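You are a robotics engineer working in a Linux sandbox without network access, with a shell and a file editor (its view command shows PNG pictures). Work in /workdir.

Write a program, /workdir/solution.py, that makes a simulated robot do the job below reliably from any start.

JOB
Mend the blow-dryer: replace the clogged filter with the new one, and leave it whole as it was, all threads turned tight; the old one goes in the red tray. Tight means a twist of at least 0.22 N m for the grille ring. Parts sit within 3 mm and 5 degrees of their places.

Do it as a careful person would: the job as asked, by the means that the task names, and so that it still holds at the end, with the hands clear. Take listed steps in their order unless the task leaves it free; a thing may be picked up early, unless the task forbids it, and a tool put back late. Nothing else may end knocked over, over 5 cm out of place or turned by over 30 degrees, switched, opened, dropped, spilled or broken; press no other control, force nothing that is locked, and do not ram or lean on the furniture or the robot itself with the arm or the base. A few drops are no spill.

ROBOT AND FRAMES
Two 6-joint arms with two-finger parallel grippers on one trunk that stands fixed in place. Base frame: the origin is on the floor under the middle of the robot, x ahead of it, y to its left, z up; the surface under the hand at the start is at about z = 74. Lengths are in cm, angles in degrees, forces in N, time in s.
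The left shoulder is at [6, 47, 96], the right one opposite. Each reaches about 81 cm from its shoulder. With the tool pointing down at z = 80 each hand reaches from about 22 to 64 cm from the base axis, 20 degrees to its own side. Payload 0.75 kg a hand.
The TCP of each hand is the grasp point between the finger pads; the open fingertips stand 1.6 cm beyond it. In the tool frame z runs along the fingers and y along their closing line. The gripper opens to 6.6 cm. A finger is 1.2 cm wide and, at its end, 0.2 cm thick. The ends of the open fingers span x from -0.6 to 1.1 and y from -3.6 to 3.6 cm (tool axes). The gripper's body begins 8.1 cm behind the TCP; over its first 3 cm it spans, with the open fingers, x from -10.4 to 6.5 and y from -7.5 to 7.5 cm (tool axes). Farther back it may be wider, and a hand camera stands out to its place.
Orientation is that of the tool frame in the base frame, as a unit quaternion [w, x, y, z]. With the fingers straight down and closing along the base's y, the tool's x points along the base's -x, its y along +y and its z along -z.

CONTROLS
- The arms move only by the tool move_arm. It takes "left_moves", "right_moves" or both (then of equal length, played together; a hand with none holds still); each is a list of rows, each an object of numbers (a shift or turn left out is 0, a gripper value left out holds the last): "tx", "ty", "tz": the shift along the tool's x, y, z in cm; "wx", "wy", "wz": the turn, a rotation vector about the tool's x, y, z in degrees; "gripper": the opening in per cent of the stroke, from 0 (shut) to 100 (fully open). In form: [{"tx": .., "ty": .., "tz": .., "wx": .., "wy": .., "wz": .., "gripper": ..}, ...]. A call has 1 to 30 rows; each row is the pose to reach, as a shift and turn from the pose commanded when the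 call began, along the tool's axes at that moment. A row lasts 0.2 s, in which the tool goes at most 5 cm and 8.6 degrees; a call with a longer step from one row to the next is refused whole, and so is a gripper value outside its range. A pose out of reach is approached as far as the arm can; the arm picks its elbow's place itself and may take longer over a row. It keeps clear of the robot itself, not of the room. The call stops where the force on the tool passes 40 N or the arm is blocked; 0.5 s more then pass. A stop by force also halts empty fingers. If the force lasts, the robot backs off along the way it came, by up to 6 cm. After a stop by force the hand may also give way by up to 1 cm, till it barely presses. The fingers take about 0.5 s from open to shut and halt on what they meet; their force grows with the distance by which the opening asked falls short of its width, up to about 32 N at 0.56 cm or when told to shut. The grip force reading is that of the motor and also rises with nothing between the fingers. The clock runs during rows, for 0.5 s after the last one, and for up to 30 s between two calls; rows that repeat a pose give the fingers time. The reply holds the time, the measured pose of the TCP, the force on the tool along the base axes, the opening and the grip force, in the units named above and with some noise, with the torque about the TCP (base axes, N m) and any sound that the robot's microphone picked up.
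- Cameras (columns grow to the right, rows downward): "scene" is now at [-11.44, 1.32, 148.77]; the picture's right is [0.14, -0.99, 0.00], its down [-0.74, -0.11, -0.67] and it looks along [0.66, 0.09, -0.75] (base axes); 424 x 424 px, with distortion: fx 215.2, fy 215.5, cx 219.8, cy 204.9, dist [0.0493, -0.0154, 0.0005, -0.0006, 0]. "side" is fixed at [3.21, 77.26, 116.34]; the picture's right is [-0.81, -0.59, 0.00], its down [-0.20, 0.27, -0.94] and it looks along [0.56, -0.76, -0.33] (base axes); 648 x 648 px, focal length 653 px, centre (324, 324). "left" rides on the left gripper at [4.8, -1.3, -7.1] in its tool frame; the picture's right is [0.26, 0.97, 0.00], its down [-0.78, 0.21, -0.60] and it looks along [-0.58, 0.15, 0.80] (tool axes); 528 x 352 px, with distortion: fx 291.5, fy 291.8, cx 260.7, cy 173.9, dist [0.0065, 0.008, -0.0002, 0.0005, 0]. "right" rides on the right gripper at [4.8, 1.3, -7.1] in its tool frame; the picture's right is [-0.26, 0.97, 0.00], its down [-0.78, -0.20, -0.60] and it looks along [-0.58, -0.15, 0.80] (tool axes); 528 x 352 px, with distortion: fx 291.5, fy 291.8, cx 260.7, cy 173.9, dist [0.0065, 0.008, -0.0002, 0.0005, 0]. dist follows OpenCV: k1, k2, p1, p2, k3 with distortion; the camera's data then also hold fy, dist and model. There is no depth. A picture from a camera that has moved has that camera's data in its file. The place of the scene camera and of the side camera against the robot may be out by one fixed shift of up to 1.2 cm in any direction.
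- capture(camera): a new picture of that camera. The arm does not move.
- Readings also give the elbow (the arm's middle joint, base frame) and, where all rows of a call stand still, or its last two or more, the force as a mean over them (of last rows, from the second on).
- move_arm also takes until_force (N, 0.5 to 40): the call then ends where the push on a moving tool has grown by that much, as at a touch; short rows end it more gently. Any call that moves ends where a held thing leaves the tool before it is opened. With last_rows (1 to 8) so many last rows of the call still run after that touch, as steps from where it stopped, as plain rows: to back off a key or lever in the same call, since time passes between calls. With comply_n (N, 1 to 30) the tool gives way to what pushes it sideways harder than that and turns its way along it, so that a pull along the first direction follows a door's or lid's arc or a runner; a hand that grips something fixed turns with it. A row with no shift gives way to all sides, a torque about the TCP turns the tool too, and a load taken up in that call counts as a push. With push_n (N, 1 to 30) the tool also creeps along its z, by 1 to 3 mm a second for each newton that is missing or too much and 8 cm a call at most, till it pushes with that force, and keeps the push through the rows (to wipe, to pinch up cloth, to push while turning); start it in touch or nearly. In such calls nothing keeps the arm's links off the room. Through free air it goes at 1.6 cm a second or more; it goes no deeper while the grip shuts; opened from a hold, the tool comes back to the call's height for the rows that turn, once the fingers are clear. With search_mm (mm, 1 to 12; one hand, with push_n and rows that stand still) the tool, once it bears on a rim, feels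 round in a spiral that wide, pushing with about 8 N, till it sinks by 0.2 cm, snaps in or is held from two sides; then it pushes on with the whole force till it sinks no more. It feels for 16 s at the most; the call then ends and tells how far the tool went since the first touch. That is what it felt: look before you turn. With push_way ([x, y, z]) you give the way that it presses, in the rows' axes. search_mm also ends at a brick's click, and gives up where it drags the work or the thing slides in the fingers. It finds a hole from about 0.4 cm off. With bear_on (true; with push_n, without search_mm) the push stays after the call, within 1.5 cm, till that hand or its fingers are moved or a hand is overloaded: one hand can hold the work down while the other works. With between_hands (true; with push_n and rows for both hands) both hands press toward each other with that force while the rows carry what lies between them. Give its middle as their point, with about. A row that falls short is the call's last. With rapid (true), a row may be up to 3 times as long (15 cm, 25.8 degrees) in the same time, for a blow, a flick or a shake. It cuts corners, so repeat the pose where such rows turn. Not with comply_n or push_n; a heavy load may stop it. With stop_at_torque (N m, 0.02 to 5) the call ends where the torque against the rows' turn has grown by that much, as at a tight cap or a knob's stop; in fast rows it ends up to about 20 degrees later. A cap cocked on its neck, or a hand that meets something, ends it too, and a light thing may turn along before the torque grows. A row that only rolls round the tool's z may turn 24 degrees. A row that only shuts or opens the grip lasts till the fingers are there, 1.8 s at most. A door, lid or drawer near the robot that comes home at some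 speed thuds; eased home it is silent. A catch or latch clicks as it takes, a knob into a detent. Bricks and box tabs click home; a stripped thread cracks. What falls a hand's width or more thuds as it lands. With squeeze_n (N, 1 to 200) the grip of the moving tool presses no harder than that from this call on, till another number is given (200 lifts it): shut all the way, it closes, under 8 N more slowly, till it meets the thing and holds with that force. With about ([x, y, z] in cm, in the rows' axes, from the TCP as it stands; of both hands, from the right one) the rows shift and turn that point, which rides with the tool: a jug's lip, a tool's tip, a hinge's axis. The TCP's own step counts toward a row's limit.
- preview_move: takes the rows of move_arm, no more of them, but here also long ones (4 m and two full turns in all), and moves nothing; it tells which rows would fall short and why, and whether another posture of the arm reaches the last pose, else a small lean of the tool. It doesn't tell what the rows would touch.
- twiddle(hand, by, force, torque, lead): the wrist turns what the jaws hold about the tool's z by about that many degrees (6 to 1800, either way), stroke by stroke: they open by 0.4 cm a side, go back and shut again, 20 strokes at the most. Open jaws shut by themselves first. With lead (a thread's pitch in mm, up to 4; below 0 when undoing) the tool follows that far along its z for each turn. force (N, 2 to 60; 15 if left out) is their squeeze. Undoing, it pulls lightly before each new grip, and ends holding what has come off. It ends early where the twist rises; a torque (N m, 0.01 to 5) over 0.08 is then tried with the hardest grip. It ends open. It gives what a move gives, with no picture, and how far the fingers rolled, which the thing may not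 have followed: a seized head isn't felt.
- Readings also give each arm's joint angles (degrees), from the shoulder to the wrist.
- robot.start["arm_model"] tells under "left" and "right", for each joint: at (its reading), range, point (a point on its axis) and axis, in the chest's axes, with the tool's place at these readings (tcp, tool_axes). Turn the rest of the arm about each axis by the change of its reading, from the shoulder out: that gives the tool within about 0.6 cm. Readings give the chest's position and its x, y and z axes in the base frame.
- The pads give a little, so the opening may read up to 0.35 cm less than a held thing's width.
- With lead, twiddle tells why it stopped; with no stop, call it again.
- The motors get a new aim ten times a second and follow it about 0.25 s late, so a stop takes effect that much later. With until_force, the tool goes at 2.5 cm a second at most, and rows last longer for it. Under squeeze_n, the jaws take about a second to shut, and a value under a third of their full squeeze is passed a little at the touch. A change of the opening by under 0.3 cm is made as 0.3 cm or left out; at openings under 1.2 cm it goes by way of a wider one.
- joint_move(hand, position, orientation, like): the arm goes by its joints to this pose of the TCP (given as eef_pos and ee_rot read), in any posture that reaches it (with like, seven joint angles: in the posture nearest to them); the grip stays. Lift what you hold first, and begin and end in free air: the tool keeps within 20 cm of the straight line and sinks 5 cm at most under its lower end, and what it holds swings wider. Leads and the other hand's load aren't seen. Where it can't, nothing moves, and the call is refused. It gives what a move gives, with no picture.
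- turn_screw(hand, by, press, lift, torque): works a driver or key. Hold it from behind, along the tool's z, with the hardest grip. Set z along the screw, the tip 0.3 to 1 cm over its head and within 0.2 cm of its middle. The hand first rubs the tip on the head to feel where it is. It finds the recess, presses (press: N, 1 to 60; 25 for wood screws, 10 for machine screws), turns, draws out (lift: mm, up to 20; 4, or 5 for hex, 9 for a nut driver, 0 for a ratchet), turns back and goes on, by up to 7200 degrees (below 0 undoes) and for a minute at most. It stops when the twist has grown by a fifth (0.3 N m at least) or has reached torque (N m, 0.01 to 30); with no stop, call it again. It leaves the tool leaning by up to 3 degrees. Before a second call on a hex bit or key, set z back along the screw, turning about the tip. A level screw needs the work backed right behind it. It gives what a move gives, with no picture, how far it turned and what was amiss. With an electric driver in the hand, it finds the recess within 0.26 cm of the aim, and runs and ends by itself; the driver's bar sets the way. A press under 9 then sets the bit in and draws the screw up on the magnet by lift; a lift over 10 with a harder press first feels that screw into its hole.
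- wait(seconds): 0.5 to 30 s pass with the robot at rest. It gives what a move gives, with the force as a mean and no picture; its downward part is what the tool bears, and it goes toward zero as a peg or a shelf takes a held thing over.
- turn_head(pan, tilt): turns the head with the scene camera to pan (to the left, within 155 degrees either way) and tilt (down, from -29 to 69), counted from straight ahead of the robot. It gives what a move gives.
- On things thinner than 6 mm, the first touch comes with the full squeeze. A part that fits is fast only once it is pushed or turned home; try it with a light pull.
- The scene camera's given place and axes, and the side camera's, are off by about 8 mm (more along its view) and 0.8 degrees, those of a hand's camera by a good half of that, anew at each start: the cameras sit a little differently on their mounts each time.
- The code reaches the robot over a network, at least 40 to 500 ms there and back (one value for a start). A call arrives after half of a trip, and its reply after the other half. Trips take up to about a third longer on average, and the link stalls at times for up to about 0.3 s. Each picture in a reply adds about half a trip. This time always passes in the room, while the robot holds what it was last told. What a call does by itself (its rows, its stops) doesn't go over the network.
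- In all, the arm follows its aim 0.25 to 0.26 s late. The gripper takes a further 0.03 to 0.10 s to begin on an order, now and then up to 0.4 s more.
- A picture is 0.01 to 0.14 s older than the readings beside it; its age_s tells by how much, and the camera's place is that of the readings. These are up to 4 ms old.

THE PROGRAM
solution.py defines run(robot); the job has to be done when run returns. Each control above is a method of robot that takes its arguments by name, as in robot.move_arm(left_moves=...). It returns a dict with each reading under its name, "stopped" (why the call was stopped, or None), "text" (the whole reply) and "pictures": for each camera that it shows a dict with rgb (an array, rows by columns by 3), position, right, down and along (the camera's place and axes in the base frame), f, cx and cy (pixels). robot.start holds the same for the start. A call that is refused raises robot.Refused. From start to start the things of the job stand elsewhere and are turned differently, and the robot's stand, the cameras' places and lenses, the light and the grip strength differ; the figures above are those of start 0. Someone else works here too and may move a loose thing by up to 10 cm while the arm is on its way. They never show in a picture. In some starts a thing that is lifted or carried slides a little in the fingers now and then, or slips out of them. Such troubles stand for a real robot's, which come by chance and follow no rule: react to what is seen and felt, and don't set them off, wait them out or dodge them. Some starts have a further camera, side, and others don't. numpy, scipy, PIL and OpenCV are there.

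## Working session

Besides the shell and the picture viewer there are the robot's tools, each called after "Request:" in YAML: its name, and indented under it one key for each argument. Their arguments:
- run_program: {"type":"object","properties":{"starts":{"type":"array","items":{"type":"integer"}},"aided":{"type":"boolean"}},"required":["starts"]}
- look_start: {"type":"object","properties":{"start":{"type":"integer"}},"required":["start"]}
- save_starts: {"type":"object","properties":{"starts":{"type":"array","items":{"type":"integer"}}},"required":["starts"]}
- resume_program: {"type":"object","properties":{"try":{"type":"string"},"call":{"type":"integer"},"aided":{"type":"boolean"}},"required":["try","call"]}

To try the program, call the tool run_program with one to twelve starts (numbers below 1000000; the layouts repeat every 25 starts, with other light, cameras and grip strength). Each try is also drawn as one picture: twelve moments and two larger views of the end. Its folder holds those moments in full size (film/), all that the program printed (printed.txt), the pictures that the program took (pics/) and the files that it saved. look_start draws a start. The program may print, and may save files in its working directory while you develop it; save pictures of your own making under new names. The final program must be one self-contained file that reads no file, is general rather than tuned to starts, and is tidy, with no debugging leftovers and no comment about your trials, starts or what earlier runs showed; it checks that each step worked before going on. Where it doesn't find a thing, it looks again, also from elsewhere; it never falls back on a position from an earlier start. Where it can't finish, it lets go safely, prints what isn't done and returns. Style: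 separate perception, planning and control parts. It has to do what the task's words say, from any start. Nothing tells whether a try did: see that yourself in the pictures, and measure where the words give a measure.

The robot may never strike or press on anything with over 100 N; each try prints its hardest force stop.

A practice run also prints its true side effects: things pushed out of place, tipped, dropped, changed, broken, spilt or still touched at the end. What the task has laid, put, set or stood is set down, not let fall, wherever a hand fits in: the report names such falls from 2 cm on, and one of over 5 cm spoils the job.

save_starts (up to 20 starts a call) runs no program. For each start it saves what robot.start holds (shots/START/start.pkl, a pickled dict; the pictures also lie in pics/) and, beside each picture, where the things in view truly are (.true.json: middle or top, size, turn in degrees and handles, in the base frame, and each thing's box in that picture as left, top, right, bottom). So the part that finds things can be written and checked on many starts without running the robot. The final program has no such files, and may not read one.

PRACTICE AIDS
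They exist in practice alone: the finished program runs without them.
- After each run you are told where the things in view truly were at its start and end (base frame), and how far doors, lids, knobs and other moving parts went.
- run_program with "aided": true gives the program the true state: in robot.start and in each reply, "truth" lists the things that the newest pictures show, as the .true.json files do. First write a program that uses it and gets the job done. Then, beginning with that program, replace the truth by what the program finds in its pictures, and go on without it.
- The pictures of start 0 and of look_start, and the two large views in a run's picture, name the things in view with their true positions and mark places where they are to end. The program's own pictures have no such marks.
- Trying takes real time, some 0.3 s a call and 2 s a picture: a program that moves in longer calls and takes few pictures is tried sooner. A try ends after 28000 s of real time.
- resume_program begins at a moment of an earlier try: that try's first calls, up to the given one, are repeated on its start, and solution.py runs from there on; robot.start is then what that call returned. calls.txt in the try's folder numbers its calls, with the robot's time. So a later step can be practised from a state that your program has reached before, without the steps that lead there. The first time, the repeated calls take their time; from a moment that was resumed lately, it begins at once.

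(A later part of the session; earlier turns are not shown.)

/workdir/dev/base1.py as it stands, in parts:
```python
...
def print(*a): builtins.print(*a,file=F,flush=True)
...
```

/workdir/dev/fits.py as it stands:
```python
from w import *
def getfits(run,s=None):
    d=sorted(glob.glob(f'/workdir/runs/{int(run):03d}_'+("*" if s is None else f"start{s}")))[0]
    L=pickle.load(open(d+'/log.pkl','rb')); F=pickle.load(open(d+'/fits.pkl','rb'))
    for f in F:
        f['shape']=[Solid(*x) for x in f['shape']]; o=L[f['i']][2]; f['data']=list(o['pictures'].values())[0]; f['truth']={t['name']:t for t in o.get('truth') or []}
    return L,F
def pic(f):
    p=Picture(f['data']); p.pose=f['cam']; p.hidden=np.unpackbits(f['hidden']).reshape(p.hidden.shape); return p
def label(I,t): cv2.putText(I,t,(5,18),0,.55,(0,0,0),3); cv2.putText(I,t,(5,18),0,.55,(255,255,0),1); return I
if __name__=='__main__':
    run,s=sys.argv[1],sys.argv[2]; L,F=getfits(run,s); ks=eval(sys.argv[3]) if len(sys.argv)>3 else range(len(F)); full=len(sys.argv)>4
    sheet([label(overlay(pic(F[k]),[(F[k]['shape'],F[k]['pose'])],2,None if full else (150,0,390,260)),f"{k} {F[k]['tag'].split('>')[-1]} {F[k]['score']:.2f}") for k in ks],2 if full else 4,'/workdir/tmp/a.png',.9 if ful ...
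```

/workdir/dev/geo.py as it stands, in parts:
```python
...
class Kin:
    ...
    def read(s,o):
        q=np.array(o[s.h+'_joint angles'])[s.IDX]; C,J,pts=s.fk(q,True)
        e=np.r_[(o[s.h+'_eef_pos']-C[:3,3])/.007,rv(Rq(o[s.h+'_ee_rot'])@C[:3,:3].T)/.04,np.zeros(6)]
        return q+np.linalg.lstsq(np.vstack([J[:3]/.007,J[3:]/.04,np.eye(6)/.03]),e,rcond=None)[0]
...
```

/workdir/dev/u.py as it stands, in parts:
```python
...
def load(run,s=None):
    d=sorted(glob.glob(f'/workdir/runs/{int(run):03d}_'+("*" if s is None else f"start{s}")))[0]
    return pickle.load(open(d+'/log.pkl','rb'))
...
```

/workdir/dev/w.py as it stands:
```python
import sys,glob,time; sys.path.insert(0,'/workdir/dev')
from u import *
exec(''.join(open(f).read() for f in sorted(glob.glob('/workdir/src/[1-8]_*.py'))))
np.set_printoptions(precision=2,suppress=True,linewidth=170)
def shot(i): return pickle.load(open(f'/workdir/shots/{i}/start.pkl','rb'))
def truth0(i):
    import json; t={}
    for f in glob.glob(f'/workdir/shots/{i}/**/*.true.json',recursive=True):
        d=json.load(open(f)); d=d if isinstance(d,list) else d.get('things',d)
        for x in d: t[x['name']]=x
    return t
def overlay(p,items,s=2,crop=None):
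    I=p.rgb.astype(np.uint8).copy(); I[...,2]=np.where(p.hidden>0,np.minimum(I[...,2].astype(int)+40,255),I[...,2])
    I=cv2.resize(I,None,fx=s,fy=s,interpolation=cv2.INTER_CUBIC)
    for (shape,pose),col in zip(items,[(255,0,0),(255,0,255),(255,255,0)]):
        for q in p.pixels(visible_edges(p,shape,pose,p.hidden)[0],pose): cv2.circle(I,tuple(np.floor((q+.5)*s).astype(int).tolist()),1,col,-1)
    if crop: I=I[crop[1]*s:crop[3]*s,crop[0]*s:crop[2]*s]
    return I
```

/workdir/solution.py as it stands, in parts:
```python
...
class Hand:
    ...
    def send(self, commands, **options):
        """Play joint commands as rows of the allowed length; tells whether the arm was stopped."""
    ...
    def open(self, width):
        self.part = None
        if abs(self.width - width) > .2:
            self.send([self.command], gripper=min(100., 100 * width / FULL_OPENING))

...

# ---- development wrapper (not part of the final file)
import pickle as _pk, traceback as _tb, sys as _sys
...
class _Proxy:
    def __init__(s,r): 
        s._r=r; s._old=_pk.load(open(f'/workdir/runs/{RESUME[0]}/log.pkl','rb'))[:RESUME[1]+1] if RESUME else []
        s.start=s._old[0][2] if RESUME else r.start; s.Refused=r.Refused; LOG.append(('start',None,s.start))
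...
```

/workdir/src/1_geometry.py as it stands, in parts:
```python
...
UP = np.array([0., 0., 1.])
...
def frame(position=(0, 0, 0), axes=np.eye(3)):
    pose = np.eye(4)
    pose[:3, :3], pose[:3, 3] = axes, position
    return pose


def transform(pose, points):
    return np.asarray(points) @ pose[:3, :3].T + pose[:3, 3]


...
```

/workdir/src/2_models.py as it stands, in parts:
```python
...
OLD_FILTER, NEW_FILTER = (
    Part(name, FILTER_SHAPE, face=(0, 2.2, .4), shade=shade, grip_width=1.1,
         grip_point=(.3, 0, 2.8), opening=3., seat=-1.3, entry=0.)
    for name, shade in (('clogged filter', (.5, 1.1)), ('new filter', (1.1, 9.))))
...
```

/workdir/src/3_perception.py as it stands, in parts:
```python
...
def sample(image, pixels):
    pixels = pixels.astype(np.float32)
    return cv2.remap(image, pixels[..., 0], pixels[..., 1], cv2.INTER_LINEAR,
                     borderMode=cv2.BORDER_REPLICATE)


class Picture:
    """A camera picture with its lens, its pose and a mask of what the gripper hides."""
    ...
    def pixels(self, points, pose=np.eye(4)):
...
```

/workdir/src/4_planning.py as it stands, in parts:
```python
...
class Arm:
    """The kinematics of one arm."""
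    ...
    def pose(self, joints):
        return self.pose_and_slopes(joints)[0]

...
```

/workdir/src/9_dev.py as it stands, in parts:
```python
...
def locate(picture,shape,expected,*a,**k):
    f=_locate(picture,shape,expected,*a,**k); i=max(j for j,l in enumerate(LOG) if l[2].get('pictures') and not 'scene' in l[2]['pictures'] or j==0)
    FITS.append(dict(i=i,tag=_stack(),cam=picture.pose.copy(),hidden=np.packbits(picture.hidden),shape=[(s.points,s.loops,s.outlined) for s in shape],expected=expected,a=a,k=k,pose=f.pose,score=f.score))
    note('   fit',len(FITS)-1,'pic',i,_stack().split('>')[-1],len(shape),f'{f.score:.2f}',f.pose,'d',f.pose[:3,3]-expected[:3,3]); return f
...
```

View /workdir/tmp/a.png

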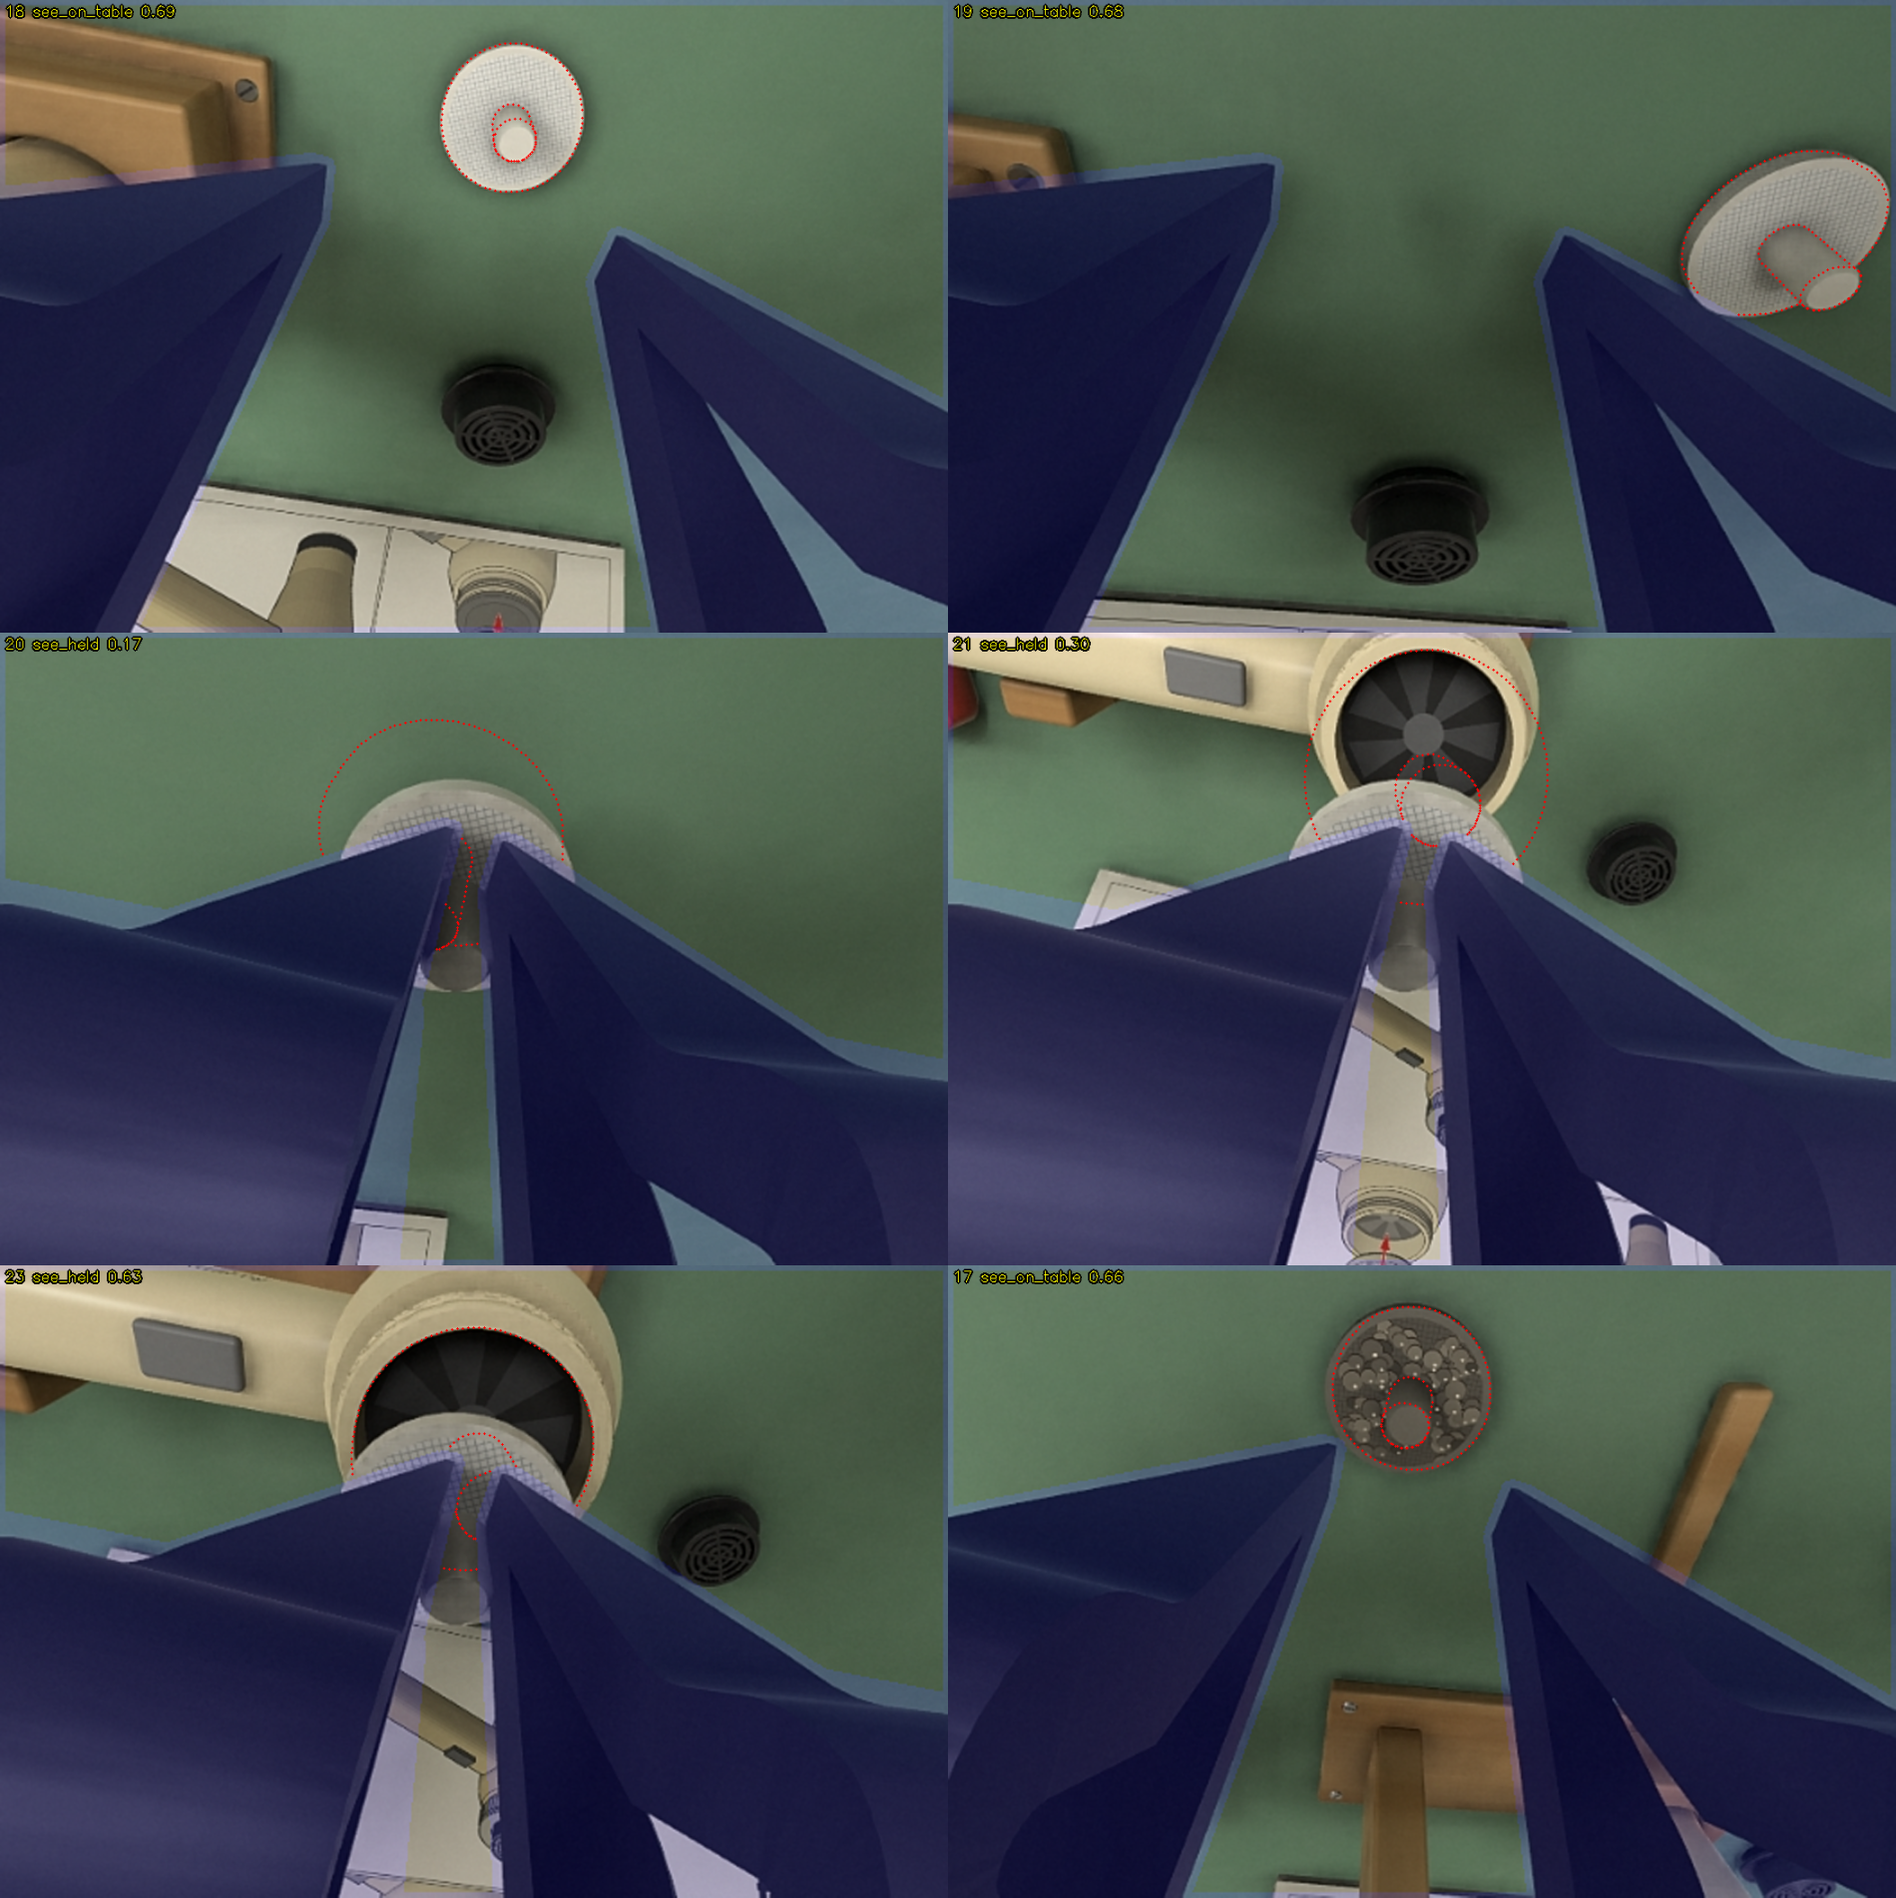

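```bash
cd /workdir && cp solution.py runs/011_start1/solution_used.py; ls runs/011_start1; cd dev && cat > replay.py <<'E'
import sys,pickle,glob,os,re,numpy as np
def replay(run,s):
    d=sorted(glob.glob(f'/workdir/runs/{int(run):03d}_start{s}'))[0]
    src=open([f for f in (d+'/solution_used.py',d+'/solution.py') if os.path.exists(f)][0]).read()
    src=src.split('# ---- development wrapper')[0]
    import types; m=types.ModuleType('sol'); sys.modules['sol']=m; G=m.__dict__; G['note']=lambda *a:None; exec(src,G)
    L=pickle.load(open(d+'/log.pkl','rb')); st={'i':0}; rec=[]
    class R:
        start=L[0][2]; Refused=RuntimeError
        def __getattr__(s,n):
            def c(**k): st['i']+=1; return L[st['i']][2]
            return c
    H=G['Hand']; send=H.send
    def s2(self,commands,**o):
        c0,j0=self.command.copy(),self.joints.copy(); r=send(self,commands,**o)
        rec.append(dict(i=st['i'],tag=L[st['i']][0],side=self.side,c0=c0,j0=j0,c1=self.command.copy(),j1=self.joints.copy(),n=len(commands),F=self.press,lags=self.lags.copy(),stop=r)); return r
    H.send=s2
    try: G['run'](R())
    except IndexError: pass
    pickle.dump(rec,open(d+'/rec.pkl','wb')); return rec
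if __name__=='__main__': replay(*sys.argv[1:3])
E
time python replay.py 11 1; cat > t3.py <<'E'
import pickle,numpy as np
np.set_printoptions(precision=2,suppress=True,linewidth=200,floatmode='fixed',sign=' ')
rec=pickle.load(open('/workdir/runs/011_start1/rec.pkl','rb'))
for r in rec:
    if 187<=r['i']<=243: print(r['i'],r['n'],'dc',(r['c1']-r['c0'])[:5],'dq',(r['j1']-r['j0'])[:5],'lag',(r['j1']-r['c1'])[:5],r['F'])
print(r['lags'])
E
python t3.py
```

```text
calls.txt
film
film.png
fits.pkl
log.pkl
out.txt
pics
printed.txt
solution.py
solution_used.py
187 12 dc [ 16.21   2.36 -23.83   2.81  20.48] dq [ 15.76   1.10 -27.01   2.47  22.67] lag [-0.31  1.32 -3.32  0.00  2.15] 0.8
189 2 dc [ 0.80 -1.69  2.50 -2.36 -0.88] dq [ 0.83 -0.88  3.63 -2.13 -1.81] lag [-0.28  2.12 -2.18  0.27  1.20] 1.0
190 1 dc [ 0.01  1.07  0.81  0.09 -0.84] dq [ 0.05 -0.18  2.40 -0.05 -1.73] lag [-0.25  0.87 -0.60  0.12  0.30] 1.8
192 1 dc [-0.96 -0.01 -0.76  1.29  0.05] dq [-0.50  0.02 -0.20  1.17 -0.12] lag [ 0.23  1.07 -0.38 -0.01  0.42] -0.7
193 1 dc [-0.00  0.02 -0.39 -0.01  0.20] dq [-0.14  0.41 -2.05  0.07  1.01] lag [ 0.10  1.46 -2.03  0.08  1.23] -1.3
194 1 dc [ 0.13  0.41  0.69 -0.08 -0.25] dq [-0.04 -0.16  0.48  0.07 -0.24] lag [-0.08  0.89 -2.24  0.23  1.24] -3.3
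195 1 dc [ 0.18 -0.16  0.28 -0.15 -0.23] dq [ 0.02  0.12 -0.25 -0.25  0.18] lag [-0.23  1.17 -2.77  0.13  1.65] -1.8
196 1 dc [ 0.15  0.12  0.29  0.10 -0.24] dq [ 0.19 -0.21  1.16 -0.09 -0.88] lag [-0.19  0.84 -1.90 -0.06  1.01] 1.1
197 1 dc [-0.04 -0.21 -1.58  0.19  0.35] dq [-0.00  0.41 -1.92  0.27  0.55] lag [-0.16  1.46 -2.24  0.02  1.21] -2.1
198 1 dc [-0.04  0.41  0.68 -0.08  0.37] dq [ 0.03 -0.10 -0.05 -0.10  0.38] lag [-0.10  0.95 -2.97 -0.01  1.22] 0.7
199 1 dc [-0.06 -0.10  0.20  0.02 -0.15] dq [ 0.01  0.28 -0.49  0.15  0.39] lag [-0.03  1.33 -3.66  0.12  1.76] -0.1
201 1 dc [ 0.00  2.62  0.00  0.00  0.00] dq [ 0.07 -0.10  1.79 -0.11 -1.15] lag [-0.00 -1.31 -2.02  0.13  0.72] 13.5
203 1 dc [ 1.06 -1.69 -3.76 -2.50  2.60] dq [ 0.66  0.34 -2.01 -2.43  1.84] lag [-0.41  1.39 -1.60  0.22  0.76] 0.4
204 1 dc [ 0.13  0.34  0.15  0.09 -0.42] dq [ 0.20  0.02  0.58  0.00 -0.60] lag [-0.35  1.07 -1.17  0.13  0.58] 2.5
206 1 dc [-0.33  0.29  0.09  0.97 -0.30] dq [-0.00 -0.17  0.63  0.70 -0.50] lag [ 0.00  0.88 -1.21 -0.10  0.73] -0.5
207 1 dc [-0.33 -0.17 -0.21  0.08 -0.02] dq [-0.28  0.07 -0.58  0.19  0.22] lag [ 0.05  1.12 -1.58  0.01  0.97] -1.3
208 1 dc [-0.05  0.07  0.24 -0.10 -0.15] dq [-0.05 -0.19  0.33  0.02 -0.31] lag [ 0.05  0.86 -1.49  0.13  0.81] 1.5
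209 1 dc [-0.00 -0.19  0.28 -0.13 -0.09] dq [ 0.00  0.21 -0.39  0.00  0.18] lag [ 0.06  1.26 -2.15  0.26  1.09] 1.9
210 1 dc [-0.00  0.21  0.26 -0.13  0.00] dq [-0.00 -0.18  1.26 -0.22 -0.61] lag [ 0.06  0.87 -1.15  0.17  0.47] 2.5
211 1 dc [-0.00 -0.18 -0.67  0.09  0.38] dq [-0.02  0.38 -1.62 -0.07  1.15] lag [ 0.04  1.43 -2.11  0.01  1.24] -1.7
212 1 dc [ 0.02 -2.48  3.27  0.16 -1.48] dq [ 0.04 -1.94  5.09  0.19 -2.73] lag [ 0.06  1.97 -0.28  0.04 -0.01] 1.8
213 1 dc [-0.02  1.10 -0.25 -0.04 -0.14] dq [-0.00 -0.13 -0.47 -0.04  0.19] lag [ 0.08  0.74 -0.50  0.05  0.31] -0.2
215 1 dc [ 0.00  2.30  0.00  0.00  0.00] dq [ 0.04  0.02  0.64 -0.04 -0.50] lag [ 0.09 -1.19 -0.56  0.10  0.26] 7.1
217 1 dc [-1.31 -1.78 -1.62  3.04 -0.03] dq [-1.23 -0.06 -0.51  2.73 -0.18] lag [ 0.14  0.81 -0.05 -0.16  0.51] -0.9
218 1 dc [ 0.09 -0.06 -0.24  0.15  0.07] dq [-0.04  0.05 -0.28  0.37 -0.04] lag [ 0.00  0.91 -0.09  0.05  0.40] -2.4
220 1 dc [ 0.39  0.35  0.02 -0.97  0.07] dq [ 0.05 -0.06 -0.07 -0.64 -0.20] lag [-0.35  0.81 -0.80  0.40  0.53] -1.4
221 1 dc [ 0.34 -0.06  0.21 -0.15  0.19] dq [ 0.31 -0.04 -0.54 -0.27  0.79] lag [-0.37  0.83 -1.55  0.27  1.13] -1.5
222 1 dc [ 0.03 -0.04  1.53  0.12  0.13] dq [ 0.04 -0.55  2.63 -0.02 -0.77] lag [-0.36  0.32 -0.45  0.12  0.24] 1.6
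223 1 dc [-0.02 -0.55 -0.78  0.14 -0.75] dq [ 0.01  0.43 -1.40  0.21  0.08] lag [-0.32  1.30 -1.07  0.19  1.07] -1.9
224 1 dc [-0.03  0.43 -0.18 -0.06 -0.12] dq [ 0.01 -0.21  0.32  0.01 -0.85] lag [-0.28  0.66 -0.58  0.26  0.34] 1.8
225 1 dc [-0.04 -0.21 -0.10 -0.07  0.57] dq [-0.01  0.25 -0.63 -0.24  1.01] lag [-0.24  1.12 -1.11  0.09  0.77] -2.1
226 1 dc [-0.04  0.25  0.04  0.17 -0.22] dq [ 0.01 -0.10 -0.01  0.19 -0.03] lag [-0.19  0.77 -1.17  0.10  0.95] -2.4
227 1 dc [-0.05 -0.10  0.25 -0.02 -0.32] dq [ 0.00  0.11 -0.22  0.00  0.12] lag [-0.14  0.97 -1.64  0.12  1.39] -1.8
229 1 dc [ 0.00  2.37  0.00  0.00  0.00] dq [-0.04  0.25  0.52 -0.03 -0.64] lag [-0.17 -0.96 -1.55  0.10  1.03] 12.1
231 1 dc [ 0.55 -1.46 -3.05 -1.48  2.40] dq [ 0.47  0.30 -2.04 -1.34  1.80] lag [-0.25  1.17 -1.29  0.25  0.90] -1.2
232 1 dc [-0.03  0.30  0.29  0.00 -0.30] dq [-0.04 -0.11  0.35  0.02 -0.40] lag [-0.26  0.76 -1.23  0.26  0.80] 1.1
234 1 dc [ 0.04 -0.09  1.25 -0.11  0.12] dq [ 0.05 -0.28  0.75 -0.19 -0.18] lag [-0.22  0.59 -1.81  0.15  0.58] 2.0
235 1 dc [-0.01 -0.28  0.54  0.08 -0.37] dq [-0.02  0.15 -0.23  0.07  0.17] lag [-0.23  1.02 -2.58  0.14  1.12] 0.7
236 1 dc [ 0.00  0.15  0.39  0.01  0.20] dq [ 0.01 -0.13  0.96 -0.04  0.05] lag [-0.22  0.74 -2.01  0.09  0.98] -0.8
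237 1 dc [-0.01 -0.13 -0.32  0.05 -0.17] dq [ 0.03  0.00  0.13 -0.07 -0.22] lag [-0.18  0.87 -1.56 -0.03  0.92] -0.6
238 1 dc [-0.04  0.00 -1.23  0.12  0.00] dq [ 0.02  0.24 -1.12  0.22 -0.15] lag [-0.12  1.11 -1.45  0.07  0.78] -1.8
239 1 dc [-0.06  0.24  0.20 -0.10 -0.10] dq [-0.02 -0.37  1.30 -0.01 -0.93] lag [-0.08  0.50 -0.35  0.16 -0.05] 1.2
240 1 dc [-0.04 -0.37 -0.38 -0.10  0.34] dq [-0.04  0.92 -3.41  0.04  2.32] lag [-0.09  1.79 -3.38  0.30  1.92] 1.2
241 1 dc [ 0.00 -1.93  2.63 -0.14 -1.16] dq [ 0.03 -1.11  4.21 -0.22 -2.22] lag [-0.06  2.61 -1.81  0.23  0.86] 2.4
243 1 dc [ 0.00  4.17  0.00  0.00  0.00] dq [ 0.00 -0.70  1.63  0.04 -1.13] lag [-0.08 -1.91 -0.89  0.31  0.23] 20.2
[[ 0.14  1.86  0.03  0.94  0.32  0.20]
 [-0.03 -0.72 -0.57  0.16 -0.14 -0.42]]
real	0m23.361s
user	0m23.087s
sys	0m0.284s
```

```bash
cd /workdir/dev && cat > t3.py <<'E'
from w import *
np.set_printoptions(precision=2,suppress=True,linewidth=200,floatmode='fixed',sign=' ')
rec=pickle.load(open('/workdir/runs/011_start1/rec.pkl','rb')); L=load(11,1)
A=Arm(L[0][2],'left'); print(L[0][2]['arm_model']['left'])
for r in rec:
    if 187<=r['i']<=213 or 238<=r['i']<=241:
        o=L[r['i']][2]; q=np.array(o['left_joint angles'])[Arm.REAL_JOINTS]
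        print(r['i'],'cmd',r['c1'][[1,2,4]],'mine',r['j1'][[1,2,4]],'read',q[[1,2,4]],'wristR cmd %.2f meas %.2f'%tuple(norm(transform(A.pose(r[k]),[0,0,-20])-A.shoulder) for k in ('c1','j1')))
print(L[199][2]['text'])
for e in range(-20,50,5):
    q=A.rest.copy(); q[2]=e; print(e,round(norm(transform(A.pose(q),[0,0,-20])-A.shoulder),2),end='; ')
E
python t3.py
```

```text
{'at': [49.43, 3.88, 0.0, 70.82, 0.06, 105.9, 49.31], 'range': [[-175.0, 175.0], [-104.0, 70.0], [0.0, 0.0], [2.0, 178.0], [-175.0, 175.0], [-105.0, 126.0], [-175.0, 175.0]], 'point': [[6.0, 47.0, -4.8], [6.0, 47.0, 0.0], [6.0, 47.0, 0.0], [11.18, 40.94, 29.53], [23.73, 26.29, 34.81], [30.0, 18.96, 37.45], [29.92, 19.04, 26.97]], 'axis': [[0.0, 0.0, -1.0], [0.7596, 0.6504, 0.0], [0.0, 0.0, 0.0], [0.7596, 0.6504, 0.0], [-0.6273, 0.7327, -0.2639], [0.7598, 0.6502, -0.0009], [0.0075, -0.0073, 0.9999]], 'slides': [False, False, False, False, False, False, False], 'tcp': [29.86, 19.11, 17.47], 'tool_axes': [[-1.0, 0.0016, 0.0067], [0.0016, 1.0, 0.0073], [-0.0067, 0.0073, -1.0]]}
187 cmd [ 53.85  27.28  99.08] mine [  55.16   23.95  101.23] read [  54.70   24.80  100.70] wristR cmd 59.99 meas 60.21
189 cmd [ 52.16  29.77  98.20] mine [ 54.28  27.59  99.39] read [ 54.30  27.50  99.50] wristR cmd 59.80 meas 59.97
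190 cmd [ 53.23  30.59  97.36] mine [ 54.10  29.99  97.66] read [ 54.00  30.20  97.60] wristR cmd 59.72 meas 59.78
192 cmd [ 53.22  29.82  97.41] mine [ 54.28  29.45  97.83] read [ 54.20  29.70  97.70] wristR cmd 59.79 meas 59.82
193 cmd [ 53.24  29.43  97.61] mine [ 54.69  27.40  98.84] read [ 54.30  28.10  98.40] wristR cmd 59.82 meas 59.98
194 cmd [ 53.64  30.12  97.36] mine [ 54.53  27.88  98.60] read [ 54.50  27.90  98.60] wristR cmd 59.77 meas 59.95
195 cmd [ 53.48  30.41  97.13] mine [ 54.66  27.63  98.78] read [ 54.50  27.80  98.70] wristR cmd 59.74 meas 59.97
196 cmd [ 53.61  30.70  96.89] mine [ 54.44  28.80  97.90] read [ 54.30  29.00  97.80] wristR cmd 59.71 meas 59.88
197 cmd [ 53.40  29.12  97.24] mine [ 54.86  26.88  98.45] read [ 54.70  27.30  98.20] wristR cmd 59.85 meas 60.02
198 cmd [ 53.81  29.80  97.61] mine [ 54.75  26.83  98.83] read [ 54.60  27.20  98.70] wristR cmd 59.79 meas 60.03
199 cmd [ 53.70  30.00  97.45] mine [ 55.04  26.34  99.21] read [ 54.60  27.20  98.70] wristR cmd 59.78 meas 60.06
201 cmd [ 56.33  30.00  97.45] mine [ 55.02  27.98  98.17] read [ 55.20  27.70  98.40] wristR cmd 59.78 meas 59.94
203 cmd [  54.64   26.25  100.05] mine [  56.02   24.65  100.81] read [  56.00   24.70  100.80] wristR cmd 60.07 meas 60.17
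204 cmd [ 54.98  26.40  99.63] mine [  56.04   25.23  100.21] read [ 55.80  25.70  99.90] wristR cmd 60.06 meas 60.13
206 cmd [ 55.26  26.49  99.33] mine [  56.14   25.28  100.06] read [ 55.90  25.80  99.70] wristR cmd 60.05 meas 60.13
207 cmd [ 55.09  26.28  99.31] mine [  56.21   24.70  100.27] read [  56.10   24.90  100.20] wristR cmd 60.06 meas 60.17
208 cmd [ 55.16  26.52  99.15] mine [ 56.02  25.03  99.97] read [ 55.90  25.20  99.90] wristR cmd 60.05 meas 60.15
209 cmd [ 54.97  26.79  99.06] mine [  56.23   24.64  100.15] read [ 55.90  25.20  99.80] wristR cmd 60.03 meas 60.17
210 cmd [ 55.18  27.05  99.06] mine [ 56.05  25.90  99.53] read [ 55.80  26.50  99.20] wristR cmd 60.01 meas 60.09
211 cmd [ 55.00  26.38  99.44] mine [  56.44   24.28  100.68] read [  56.10   24.90  100.40] wristR cmd 60.06 meas 60.19
212 cmd [ 52.53  29.65  97.97] mine [ 54.50  29.37  97.95] read [ 54.30  29.70  97.80] wristR cmd 59.81 meas 59.83
213 cmd [ 53.63  29.40  97.83] mine [ 54.37  28.90  98.14] read [ 54.30  29.00  98.10] wristR cmd 59.83 meas 59.87
238 cmd [ 55.04  26.41  99.31] mine [  56.15   24.96  100.08] read [  56.10   25.10  100.00] wristR cmd 60.06 meas 60.15
239 cmd [ 55.28  26.61  99.21] mine [ 55.78  26.26  99.16] read [ 55.70  26.30  99.10] wristR cmd 60.04 meas 60.07
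240 cmd [ 54.91  26.23  99.55] mine [  56.70   22.85  101.48] read [  56.20   23.90  100.90] wristR cmd 60.07 meas 60.28
241 cmd [ 52.98  28.86  98.39] mine [ 55.59  27.05  99.25] read [ 55.60  27.10  99.30] wristR cmd 59.87 meas 60.01
time: 244.1
left_eef_pos: [49.9, 9.95, 92.86]
left_ee_rot: [-0.02, 0.006, 1.0, -0.017]
left_contact_force: [-1.6, 2.3, -0.1]
left_wrist_torque: [-0.08, -0.13, 0.04]
left_gripper_width: 3.87
left_grasp_force: 33.0
left_joint angles: [39.1, 54.6, 0.0, 27.2, 3.1, 98.7, 38.8]
left_elbow: [27.71, 29.41, 108.51]
right_eef_pos: [31.68, -37.72, 102.72]
right_ee_rot: [0.015, -0.001, 1.0, 0.013]
right_contact_force: [0.1, -0.4, 0.4]
right_wrist_torque: [-0.02, 0.02, -0.02]
right_gripper_width: 6.59
right_grasp_force: 0.0
right_joint angles: [19.2, -17.2, 0.0, 114.4, 0.9, 80.8, 18.9]
right_elbow: [3.0, -48.01, 126.41]
left joints allow a turn about the tool's z of: [210.0, -130.0]
chest position: [-0.01, 0.02, 96.0]
chest axes: [[1.0, 0.0, 0.0], [0.0, 1.0, 0.0], [0.0, 0.0, 1.0]]
head pan, tilt: [6.4, 50.0]
-20 58.34; -15 59.0; -10 59.55; -5 59.98; 0 60.29; 5 60.5; 10 60.58; 15 60.55; 20 60.41; 25 60.15; 30 59.78; 35 59.29; 40 58.69; 45 57.98; 
```

```bash
cd /workdir/dev && cat > t4.py <<'E'
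from fits import *
L,F=getfits(11,1)
def circ(r,z): a=np.linspace(0,2*np.pi,60); return np.c_[r*np.cos(a),r*np.sin(a),0*a+z]
def col(p,pts,pose):
    px=p.pixels(pts,pose)[None]; ok=sample(p.hidden,px)[0]==0; v=sample(p.against_mat,px)[0][ok]
    return '' if len(v)<5 else ' '.join(f'{n}{np.percentile(v[:,k],[10,50,90])}' for k,n in enumerate('bgr'))
for name,ks,c in (('new',[18,19],circ(1.8,.5)),('old',[15,16,17,len(F)-1,len(F)-3],circ(1.8,.5)),('grille',[10,12,50,53],circ(2.2,.9)),('ring',[5,6,7,82,83,85,89],circ(2.5,1.4)),('dryer neck',[13,14],circ(2.47,0)),('body',[13,14,2],circ(3.2,-1.9)),('bore',[22,49],circ(1.8,0)),('old in',[13,14],circ(1.6,-.7))):
    for k in ks: print(name,k,col(pic(F[k]),c,F[k]['pose']))
print()
for i in range(0,25,2):
    s=shot(i); t=truth0(i)
    for cam in ('left','right'):
        p=Picture(s['pictures'][cam]); n=t.get('new filter')
        key='centre' if 'centre' in n else 'middle'
        pose=frame(np.array(n[key])-1.2*UP); px=p.pixels(pose[:3,3])
        if (px>20).all() and px[0]<500 and px[1]<330:
            f=locate(p,NEW_FILTER.shape,pose,3,3)
            if f.score>.5: print(i,cam,'new',col(p,circ(1.6,.5),f.pose))
E
python t4.py
```

```text
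new 18 b[0.61 0.69 0.73] g[-0.21 -0.21 -0.2 ] r[0.03 0.03 0.04]
new 19 b[0.33 0.48 0.59] g[-0.21 -0.2  -0.18] r[0.04 0.05 0.09]
old 15 b[-0.56 -0.29 -0.  ] g[-0.2  -0.19 -0.18] r[0.14 0.16 0.19]
old 16 b[-0.63 -0.4  -0.09] g[-0.19 -0.18 -0.18] r[0.14 0.17 0.21]
old 17 b[-0.34 -0.19  0.1 ] g[-0.19 -0.18 -0.17] r[0.15 0.17 0.2 ]
old 121 b[-0.97 -0.43 -0.13] g[-0.2  -0.19 -0.17] r[0.15 0.17 0.21]
old 119 b[-0.74 -0.47 -0.19] g[-0.19 -0.18 -0.16] r[0.14 0.17 0.2 ]
grille 10 b[-1.21 -0.79 -0.68] g[-0.23 -0.21 -0.16] r[-0.01  0.02  0.15]
grille 12 b[-1.19 -0.79 -0.59] g[-0.22 -0.21 -0.15] r[0.   0.01 0.04]
grille 50 b[-1.6  -0.9  -0.63] g[-0.22 -0.2  -0.14] r[-0.    0.03  0.06]
grille 53 b[-1.38 -0.86 -0.66] g[-0.23 -0.21 -0.15] r[-0.01  0.01  0.12]
ring 5 b[-0.72  0.04  0.26] g[-0.21 -0.18 -0.16] r[0.02 0.1  0.15]
ring 6 b[-0.72  0.13  0.22] g[-0.19 -0.17 -0.17] r[0.06 0.11 0.12]
ring 7 b[-0.27 -0.02  0.19] g[-0.2  -0.17 -0.16] r[0.05 0.12 0.13]
ring 82 b[-0.17  0.05  0.22] g[-0.18 -0.17 -0.16] r[0.11 0.13 0.13]
ring 83 b[-0.39  0.15  0.32] g[-0.2  -0.17 -0.17] r[0.05 0.12 0.13]
ring 85 b[-0.73  0.26  0.32] g[-0.19 -0.18 -0.17] r[0.06 0.1  0.11]
ring 89 b[-0.67  0.19  0.31] g[-0.19 -0.18 -0.17] r[0.07 0.09 0.11]
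dryer neck 13 b[0.64 0.69 0.72] g[-0.15 -0.15 -0.14] r[0.26 0.26 0.27]
dryer neck 14 b[0.48 0.64 0.7 ] g[-0.15 -0.15 -0.14] r[0.26 0.27 0.29]
body 13 b[0.02 0.51 0.69] g[-0.15 -0.14 -0.11] r[0.21 0.27 0.32]
body 14 b[-0.44  0.52  0.72] g[-0.15 -0.14 -0.11] r[0.21 0.28 0.3 ]
body 2 b[-0.92 -0.41  0.08] g[-0.21 -0.16 -0.09] r[0.02 0.14 0.34]
bore 22 b[-0.98 -0.68 -0.53] g[-0.22 -0.21 -0.2 ] r[0.   0.01 0.05]
bore 49 b[-1.2  -0.67 -0.18] g[-0.22 -0.19 -0.14] r[0.01 0.12 0.32]
old in 13 b[-0.41 -0.2   0.02] g[-0.2  -0.19 -0.18] r[0.15 0.17 0.19]
old in 14 b[-0.51 -0.25 -0.03] g[-0.19 -0.19 -0.18] r[0.15 0.17 0.19]

0 left new b[0.49 0.56 0.6 ] g[-0.21 -0.21 -0.2 ] r[0.05 0.06 0.07]
4 left new b[0.5  0.6  0.65] g[-0.21 -0.21 -0.2 ] r[0.03 0.04 0.05]
6 left new b[0.29 0.4  0.44] g[-0.2  -0.19 -0.19] r[0.06 0.07 0.1 ]
8 left new b[0.28 0.33 0.36] g[-0.2  -0.19 -0.18] r[0.08 0.09 0.09]
10 left new b[0.39 0.45 0.53] g[-0.2  -0.19 -0.19] r[0.06 0.07 0.08]
12 left new b[0.36 0.52 0.59] g[-0.21 -0.2  -0.19] r[0.03 0.05 0.07]
14 left new b[0.36 0.45 0.5 ] g[-0.2  -0.19 -0.19] r[0.06 0.07 0.09]
18 left new b[0.59 0.66 0.69] g[-0.21 -0.2  -0.2 ] r[0.03 0.03 0.04]
18 right new b[0.51 0.56 0.59] g[-0.2  -0.19 -0.19] r[0.03 0.04 0.06]
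20 left new b[0.56 0.61 0.64] g[-0.21 -0.2  -0.2 ] r[0.03 0.04 0.04]
22 left new b[0.5  0.58 0.63] g[-0.21 -0.2  -0.2 ] r[0.04 0.05 0.05]
24 left new b[0.49 0.6  0.64] g[-0.21 -0.2  -0.2 ] r[0.04 0.05 0.05]
```

```bash
cd /workdir && awk '/^316 /{f=1} f' runs/011_start1/out.txt | sed 's/touch_down>nudge/td/; s/  */ /g; s/screw_ring>//' | cut -c1-190 | grep -v settle | head -70
```

```text
316 345.5 insert>sink 1 [48.42 10.57 90.3 ] q6 44.7 w 5.82 Fz 2.6 Tz 0.01 bl[48.4, 10.0, 89.4]y-93t2 gr[48.4, 10.0, 89.5]y51t3 
 fit 109 pic 317 see_held 1 0.77 [48.44 10.51 88.88] tilt[-1.8 3.3] d [-0.01 -0. 0.01]
 fit 110 pic 317 watch 5 0.64 [48.65 10.56 88.84] tilt[-3.4 3.6] d [0.04 0.05 0.05]
rel sunk [-0.21 -0.05 0.03] tilt[ 1.5 -0.3]
318 346.9 insert>td 1 [48.42 10.57 90.29] q6 44.6 w 5.82 Fz 3.6 Tz 0.02 bl[48.4, 10.0, 89.4]y-93t2 gr[48.4, 10.1, 89.5]y51t3 
319 347.8 insert>td 1 [48.48 10.46 90.23] q6 44.6 w 5.82 Fz 5.3 Tz 0.03 bl[48.5, 9.9, 89.4]y-93t3 gr[48.5, 10.0, 89.5]y51t3 
320 348.6 insert>td 1 [48.56 10.36 90.17] q6 44.8 w 5.82 Fz 8.1 Tz -0.04 bl[48.6, 9.8, 89.4]y-93t3 gr[48.6, 9.9, 89.4]y51t2 
 fit 111 pic 321 see_held 1 0.74 [48.64 10.3 88.7 ] tilt[-2.5 2.4] d [ 0.01 0. -0. ]
 fit 112 pic 321 watch 5 0.67 [48.84 10.35 88.72] tilt[-2.6 4.3] d [ 0.2 -0.21 -0.11]
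rel down [-0.2 -0.04 -0.04] tilt[ 0.1 -1.9]
322 350.2 insert>open 1 [48.5 10.57 89.4 ] q6 45.1 w 6.59 Fz 2.3 Tz -0.01 bl[48.7, 9.7, 89.4]y-93t3 gr[48.6, 9.7, 89.1]y51t3 
323 351.6 insert>back_off>move 4 [47.52 10.59 92.33] q6 45.0 w 6.59 Fz -1.7 Tz -0.03 bl[48.6, 9.6, 89.4]y-93t3 gr[48.6, 9.7, 89.1]y47t3 
324 354.8 grip_ring>move 12 [49.03 10.58 92.71] q6 163.7 w 6.59 Fz -2.0 Tz 0.01 bl[48.6, 9.6, 89.4]y-93t3 gr[48.6, 9.7, 89.1]y47t3 
 fit 113 pic 325 see_dryer 5 0.66 [48.77 10.14 89.12] tilt[1.6 3.9] d [-0.07 -0.21 0.39]
331 361.3 grip_ring>take 1 [48.84 10.05 90.38] q6 164.9 w 5.9 Fz -0.3 Tz 0.0 bl[48.6, 9.6, 89.4]y-93t3 gr[48.6, 9.7, 89.1]y47t3 
332 362.2 td 1 [48.84 10.03 90.37] q6 164.9 w 5.9 Fz 4.5 Tz 0.0 bl[48.6, 9.6, 89.4]y-93t3 gr[48.6, 9.7, 89.1]y47t3 
333 363.0 td 1 [48.83 10.02 90.36] q6 164.9 w 5.9 Fz 5.9 Tz 0.06 bl[48.6, 9.6, 89.4]y-93t3 gr[48.6, 9.7, 89.1]y47t3 
334 363.9 td 1 [48.83 10.01 90.35] q6 164.9 w 5.9 Fz 7.2 Tz 0.05 bl[48.6, 9.6, 89.4]y-93t3 gr[48.6, 9.7, 89.1]y47t3 
335 370.9 roll 30 [48.89 10.14 90.21] q6 -14.8 w 5.86 Fz 3.7 Tz 0.09 bl[48.8, 9.6, 89.4]y-94t4 gr[48.8, 9.7, 89.0]y-134t4 
336 376.6 roll 25 [48.86 10.08 90.1 ] q6 -164.6 w 5.86 Fz 7.2 Tz 0.03 bl[48.6, 9.6, 89.4]y-93t3 gr[48.6, 9.7, 88.9]y76t3 
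337 377.6 open 1 [48.86 10.01 90.1 ] q6 -164.9 w 6.59 Fz -1.3 Tz 0.0 bl[48.6, 9.6, 89.4]y-93t3 gr[48.6, 9.7, 88.9]y76t3 
338 379.1 back_off>move 4 [49.01 9.9 92.7 ] q6 -164.9 w 6.59 Fz -3.2 Tz -0.03 bl[48.6, 9.6, 89.4]y-93t3 gr[48.6, 9.7, 88.9]y76t3 
339 383.1 grip_ring>move 16 [49.07 9.93 93.06] q6 164.3 w 6.59 Fz -0.7 Tz 0.0 bl[48.6, 9.6, 89.4]y-93t3 gr[48.6, 9.7, 88.9]y76t3 
 fit 114 pic 340 see_dryer 5 0.66 [48.73 10.1 89.07] tilt[1.9 3.7] d [-0.04 -0.04 -0.05]
346 389.7 grip_ring>take 1 [48.93 9.88 90.68] q6 164.6 w 5.94 Fz 5.6 Tz 0.02 bl[48.6, 9.6, 89.4]y-93t3 gr[48.6, 9.7, 88.9]y76t3 
347 390.6 td 1 [48.92 9.88 90.69] q6 164.6 w 5.94 Fz 8.5 Tz -0.02 bl[48.6, 9.6, 89.4]y-93t3 gr[48.6, 9.7, 88.9]y76t3 
348 397.7 roll 30 [49.11 10.16 90.65] q6 -14.5 w 5.9 Fz -0.3 Tz 0.03 bl[49.1, 9.4, 89.5]y-94t5 gr[49.0, 9.5, 88.9]y-101t5 
349 403.4 roll 25 [48.99 9.91 90.42] q6 -164.2 w 5.89 Fz 0.4 Tz 0.06 bl[48.5, 9.6, 89.4]y-93t3 gr[48.5, 9.7, 88.7]y110t3 
350 404.4 open 1 [48.96 9.92 90.46] q6 -164.5 w 6.59 Fz -1.6 Tz 0.03 bl[48.5, 9.6, 89.4]y-93t3 gr[48.5, 9.7, 88.7]y110t3 
351 405.9 back_off>move 4 [49.04 9.9 93.05] q6 -164.8 w 6.59 Fz 0.6 Tz -0.04 bl[48.5, 9.6, 89.4]y-93t3 gr[48.5, 9.7, 88.7]y110t3 
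352 409.8 grip_ring>move 16 [49.02 9.86 93.22] q6 164.5 w 6.59 Fz -2.1 Tz 0.01 bl[48.5, 9.6, 89.4]y-93t3 gr[48.5, 9.7, 88.7]y110t3 
 fit 115 pic 353 see_dryer 5 0.65 [48.62 10.05 88.92] tilt[2.4 3.2] d [-0.11 -0.04 -0.15]
357 414.9 grip_ring>take 1 [48.62 10.04 90.27] q6 164.7 w 5.86 Fz -1.3 Tz -0.02 bl[48.3, 9.6, 89.5]y-93t2 gr[48.4, 9.7, 88.8]y110t2 
358 415.8 td 1 [48.61 10.05 90.26] q6 164.7 w 5.86 Fz 0.6 Tz -0.01 bl[48.4, 9.6, 89.5]y-93t2 gr[48.4, 9.7, 88.8]y110t2 
359 416.6 td 1 [48.6 10.07 90.16] q6 164.7 w 5.86 Fz 10.5 Tz 0.05 bl[48.4, 9.6, 89.4]y-93t2 gr[48.4, 9.7, 88.7]y110t2 
360 419.7 roll 30 [48.65 10.02 90.17] q6 101.6 w 5.86 Fz -0.7 Tz -0.3 bl[48.4, 9.6, 89.4]y-93t3 gr[48.5, 9.7, 88.7]y46t3 STOP stopped in row 12 (left hand): the torque grew by the amount ask
361 420.6 roll 1 [48.64 10.02 90.16] q6 101.2 w 5.86 Fz 0.2 Tz 0.07 bl[48.4, 9.6, 89.4]y-94t3 gr[48.5, 9.7, 88.7]y46t3 
362 421.4 roll 1 [48.65 10.04 90.14] q6 100.1 w 5.86 Fz 0.2 Tz 0.45 bl[48.4, 9.6, 89.4]y-94t3 gr[48.5, 9.7, 88.7]y45t3 
363 422.3 roll 1 [48.69 10.03 90.14] q6 97.8 w 5.86 Fz 0.7 Tz 0.55 bl[48.4, 9.6, 89.4]y-94t3 gr[48.5, 9.7, 88.7]y43t3 
364 423.4 open 1 [48.72 10.05 90.56] q6 96.0 w 6.59 Fz -1.5 Tz -0.01 bl[48.5, 9.6, 89.4]y-94t3 gr[48.5, 9.7, 88.7]y43t3 
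365 424.8 back_off>move 4 [48.82 10.04 93.04] q6 95.9 w 6.59 Fz -3.3 Tz 0.0 bl[48.5, 9.6, 89.4]y-94t3 gr[48.5, 9.7, 88.7]y43t3 
 fit 116 pic 366 see_dryer 5 0.62 [48.61 10.07 89.1 ] tilt[2.2 2.5] d [-0.02 0.02 0.17]
367 428.7 deliver>stand_by>move 14 [ 30.46 37.47 101.99] q6 22.1 w 6.59 Fz 0.3 Tz 0.01 
370 430.5 deliver>pick_up>open 1 [ 31.68 -37.74 102.72] q6 18.9 w 4.99 Fz -2.1 Tz 0.03 
371 434.0 deliver>pick_up>go>move 14 [29.92 -4.08 85.26] q6 61.2 w 4.99 Fz -1.0 Tz 0.0 
 fit 117 pic 372 see_on_table 2 0.69 [32.3 -4.02 73.86] tilt[-0.1 -2.5] d [ 0.3 -0.02 -0.14]
373 436.1 deliver>pick_up>move 5 [31.9 -3.58 79.03] q6 60.8 w 4.99 Fz 1.4 Tz -0.03 cl[31.2, -3.8, 75.2]y-90t0 
 fit 118 pic 374 see_on_table 2 0.67 [31.44 -3.62 73.87] tilt[-2.9 -3.8] d [-0.06 0.13 -0.13]
375 437.6 deliver>pick_up>open 1 [32.02 -3.5 79.02] q6 60.8 w 3.01 Fz 1.3 Tz -0.04 cl[31.2, -3.8, 75.2]y-90t0 
381 443.3 deliver>pick_up>take 1 [31.45 -3.49 76.56] q6 67.1 w 1.06 Fz 1.2 Tz 0.02 cl[31.3, -4.1, 75.2]y-90t0 
382 445.0 deliver>pick_up>back_off>move 5 [31.5 -3.41 80.51] q6 66.5 w 1.06 Fz -3.6 Tz 0.01 cl[31.2, -3.9, 79.2]y-89t0 
 fit 119 pic 383 see_held 2 0.79 [31.3 -3.38 78.05] tilt[2.8 3.7] d [0.16 0.01 0.18]
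384 449.1 deliver>go>move 14 [ 51. -16.93 90.11] q6 36.8 w 1.06 Fz 0.3 Tz -0.01 cl[50.8, -17.1, 88.8]y-87t2 
 fit 120 pic 385 see_held 2 0.76 [ 50.79 -16.88 87.67] tilt[1.7 4.3] d [-0. -0.01 0. ]
386 451.0 deliver>move 4 [ 50.98 -18.14 81.82] q6 37.3 w 1.06 Fz 1.3 Tz -0.02 cl[50.8, -18.5, 80.5]y-89t2 
 fit 121 pic 387 see_held 2 0.78 [ 50.76 -18.09 79.34] tilt[1.4 4.7] d [-0. -0. 0.]
388 452.8 deliver>set_down>move 4 [ 51.03 -18.06 77.98] q6 41.7 w 1.06 Fz 1.8 Tz -0.01 re[50.1, -18.0, 75.3]y-90t0 cl[51.0, -18.6, 76.5]y-89t5 
389 453.7 deliver>set_down>td 1 [ 50.92 -18.1 77.52] q6 42.0 w 1.06 Fz 1.8 Tz -0.03 re[50.1, -18.0, 75.3]y-90t0 cl[50.9, -18.6, 76.1]y-89t5 
390 454.5 deliver>set_down>td 1 [ 50.92 -18.08 77.18] q6 42.0 w 1.06 Fz 3.0 Tz -0.04 re[50.1, -18.0, 75.3]y-90t0 cl[50.9, -18.6, 75.8]y-89t5 
391 455.4 deliver>set_down>td 1 [ 50.98 -18.04 77.19] q6 42.0 w 1.06 Fz 6.5 Tz -0.04 re[50.1, -18.0, 75.3]y-90t0 cl[50.9, -18.6, 75.8]y-89t5 
392 456.6 deliver>set_down>open 1 [ 50.91 -18.12 76.86] q6 42.2 w 3.06 Fz 1.7 Tz -0.02 re[50.2, -18.0, 75.3]y-90t0 cl[51.0, -18.6, 75.6]y-89t0 
393 458.5 deliver>set_down>back_off>move 6 [ 50.21 -18.05 82.26] q6 41.3 w 3.06 Fz -3.5 Tz -0.01 
395 462.6 deliver>stand_by>move 16 [ 31.67 -37.6 102.27] q6 24.4 w 3.06 Fz 0.4 Tz 0.0 
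```

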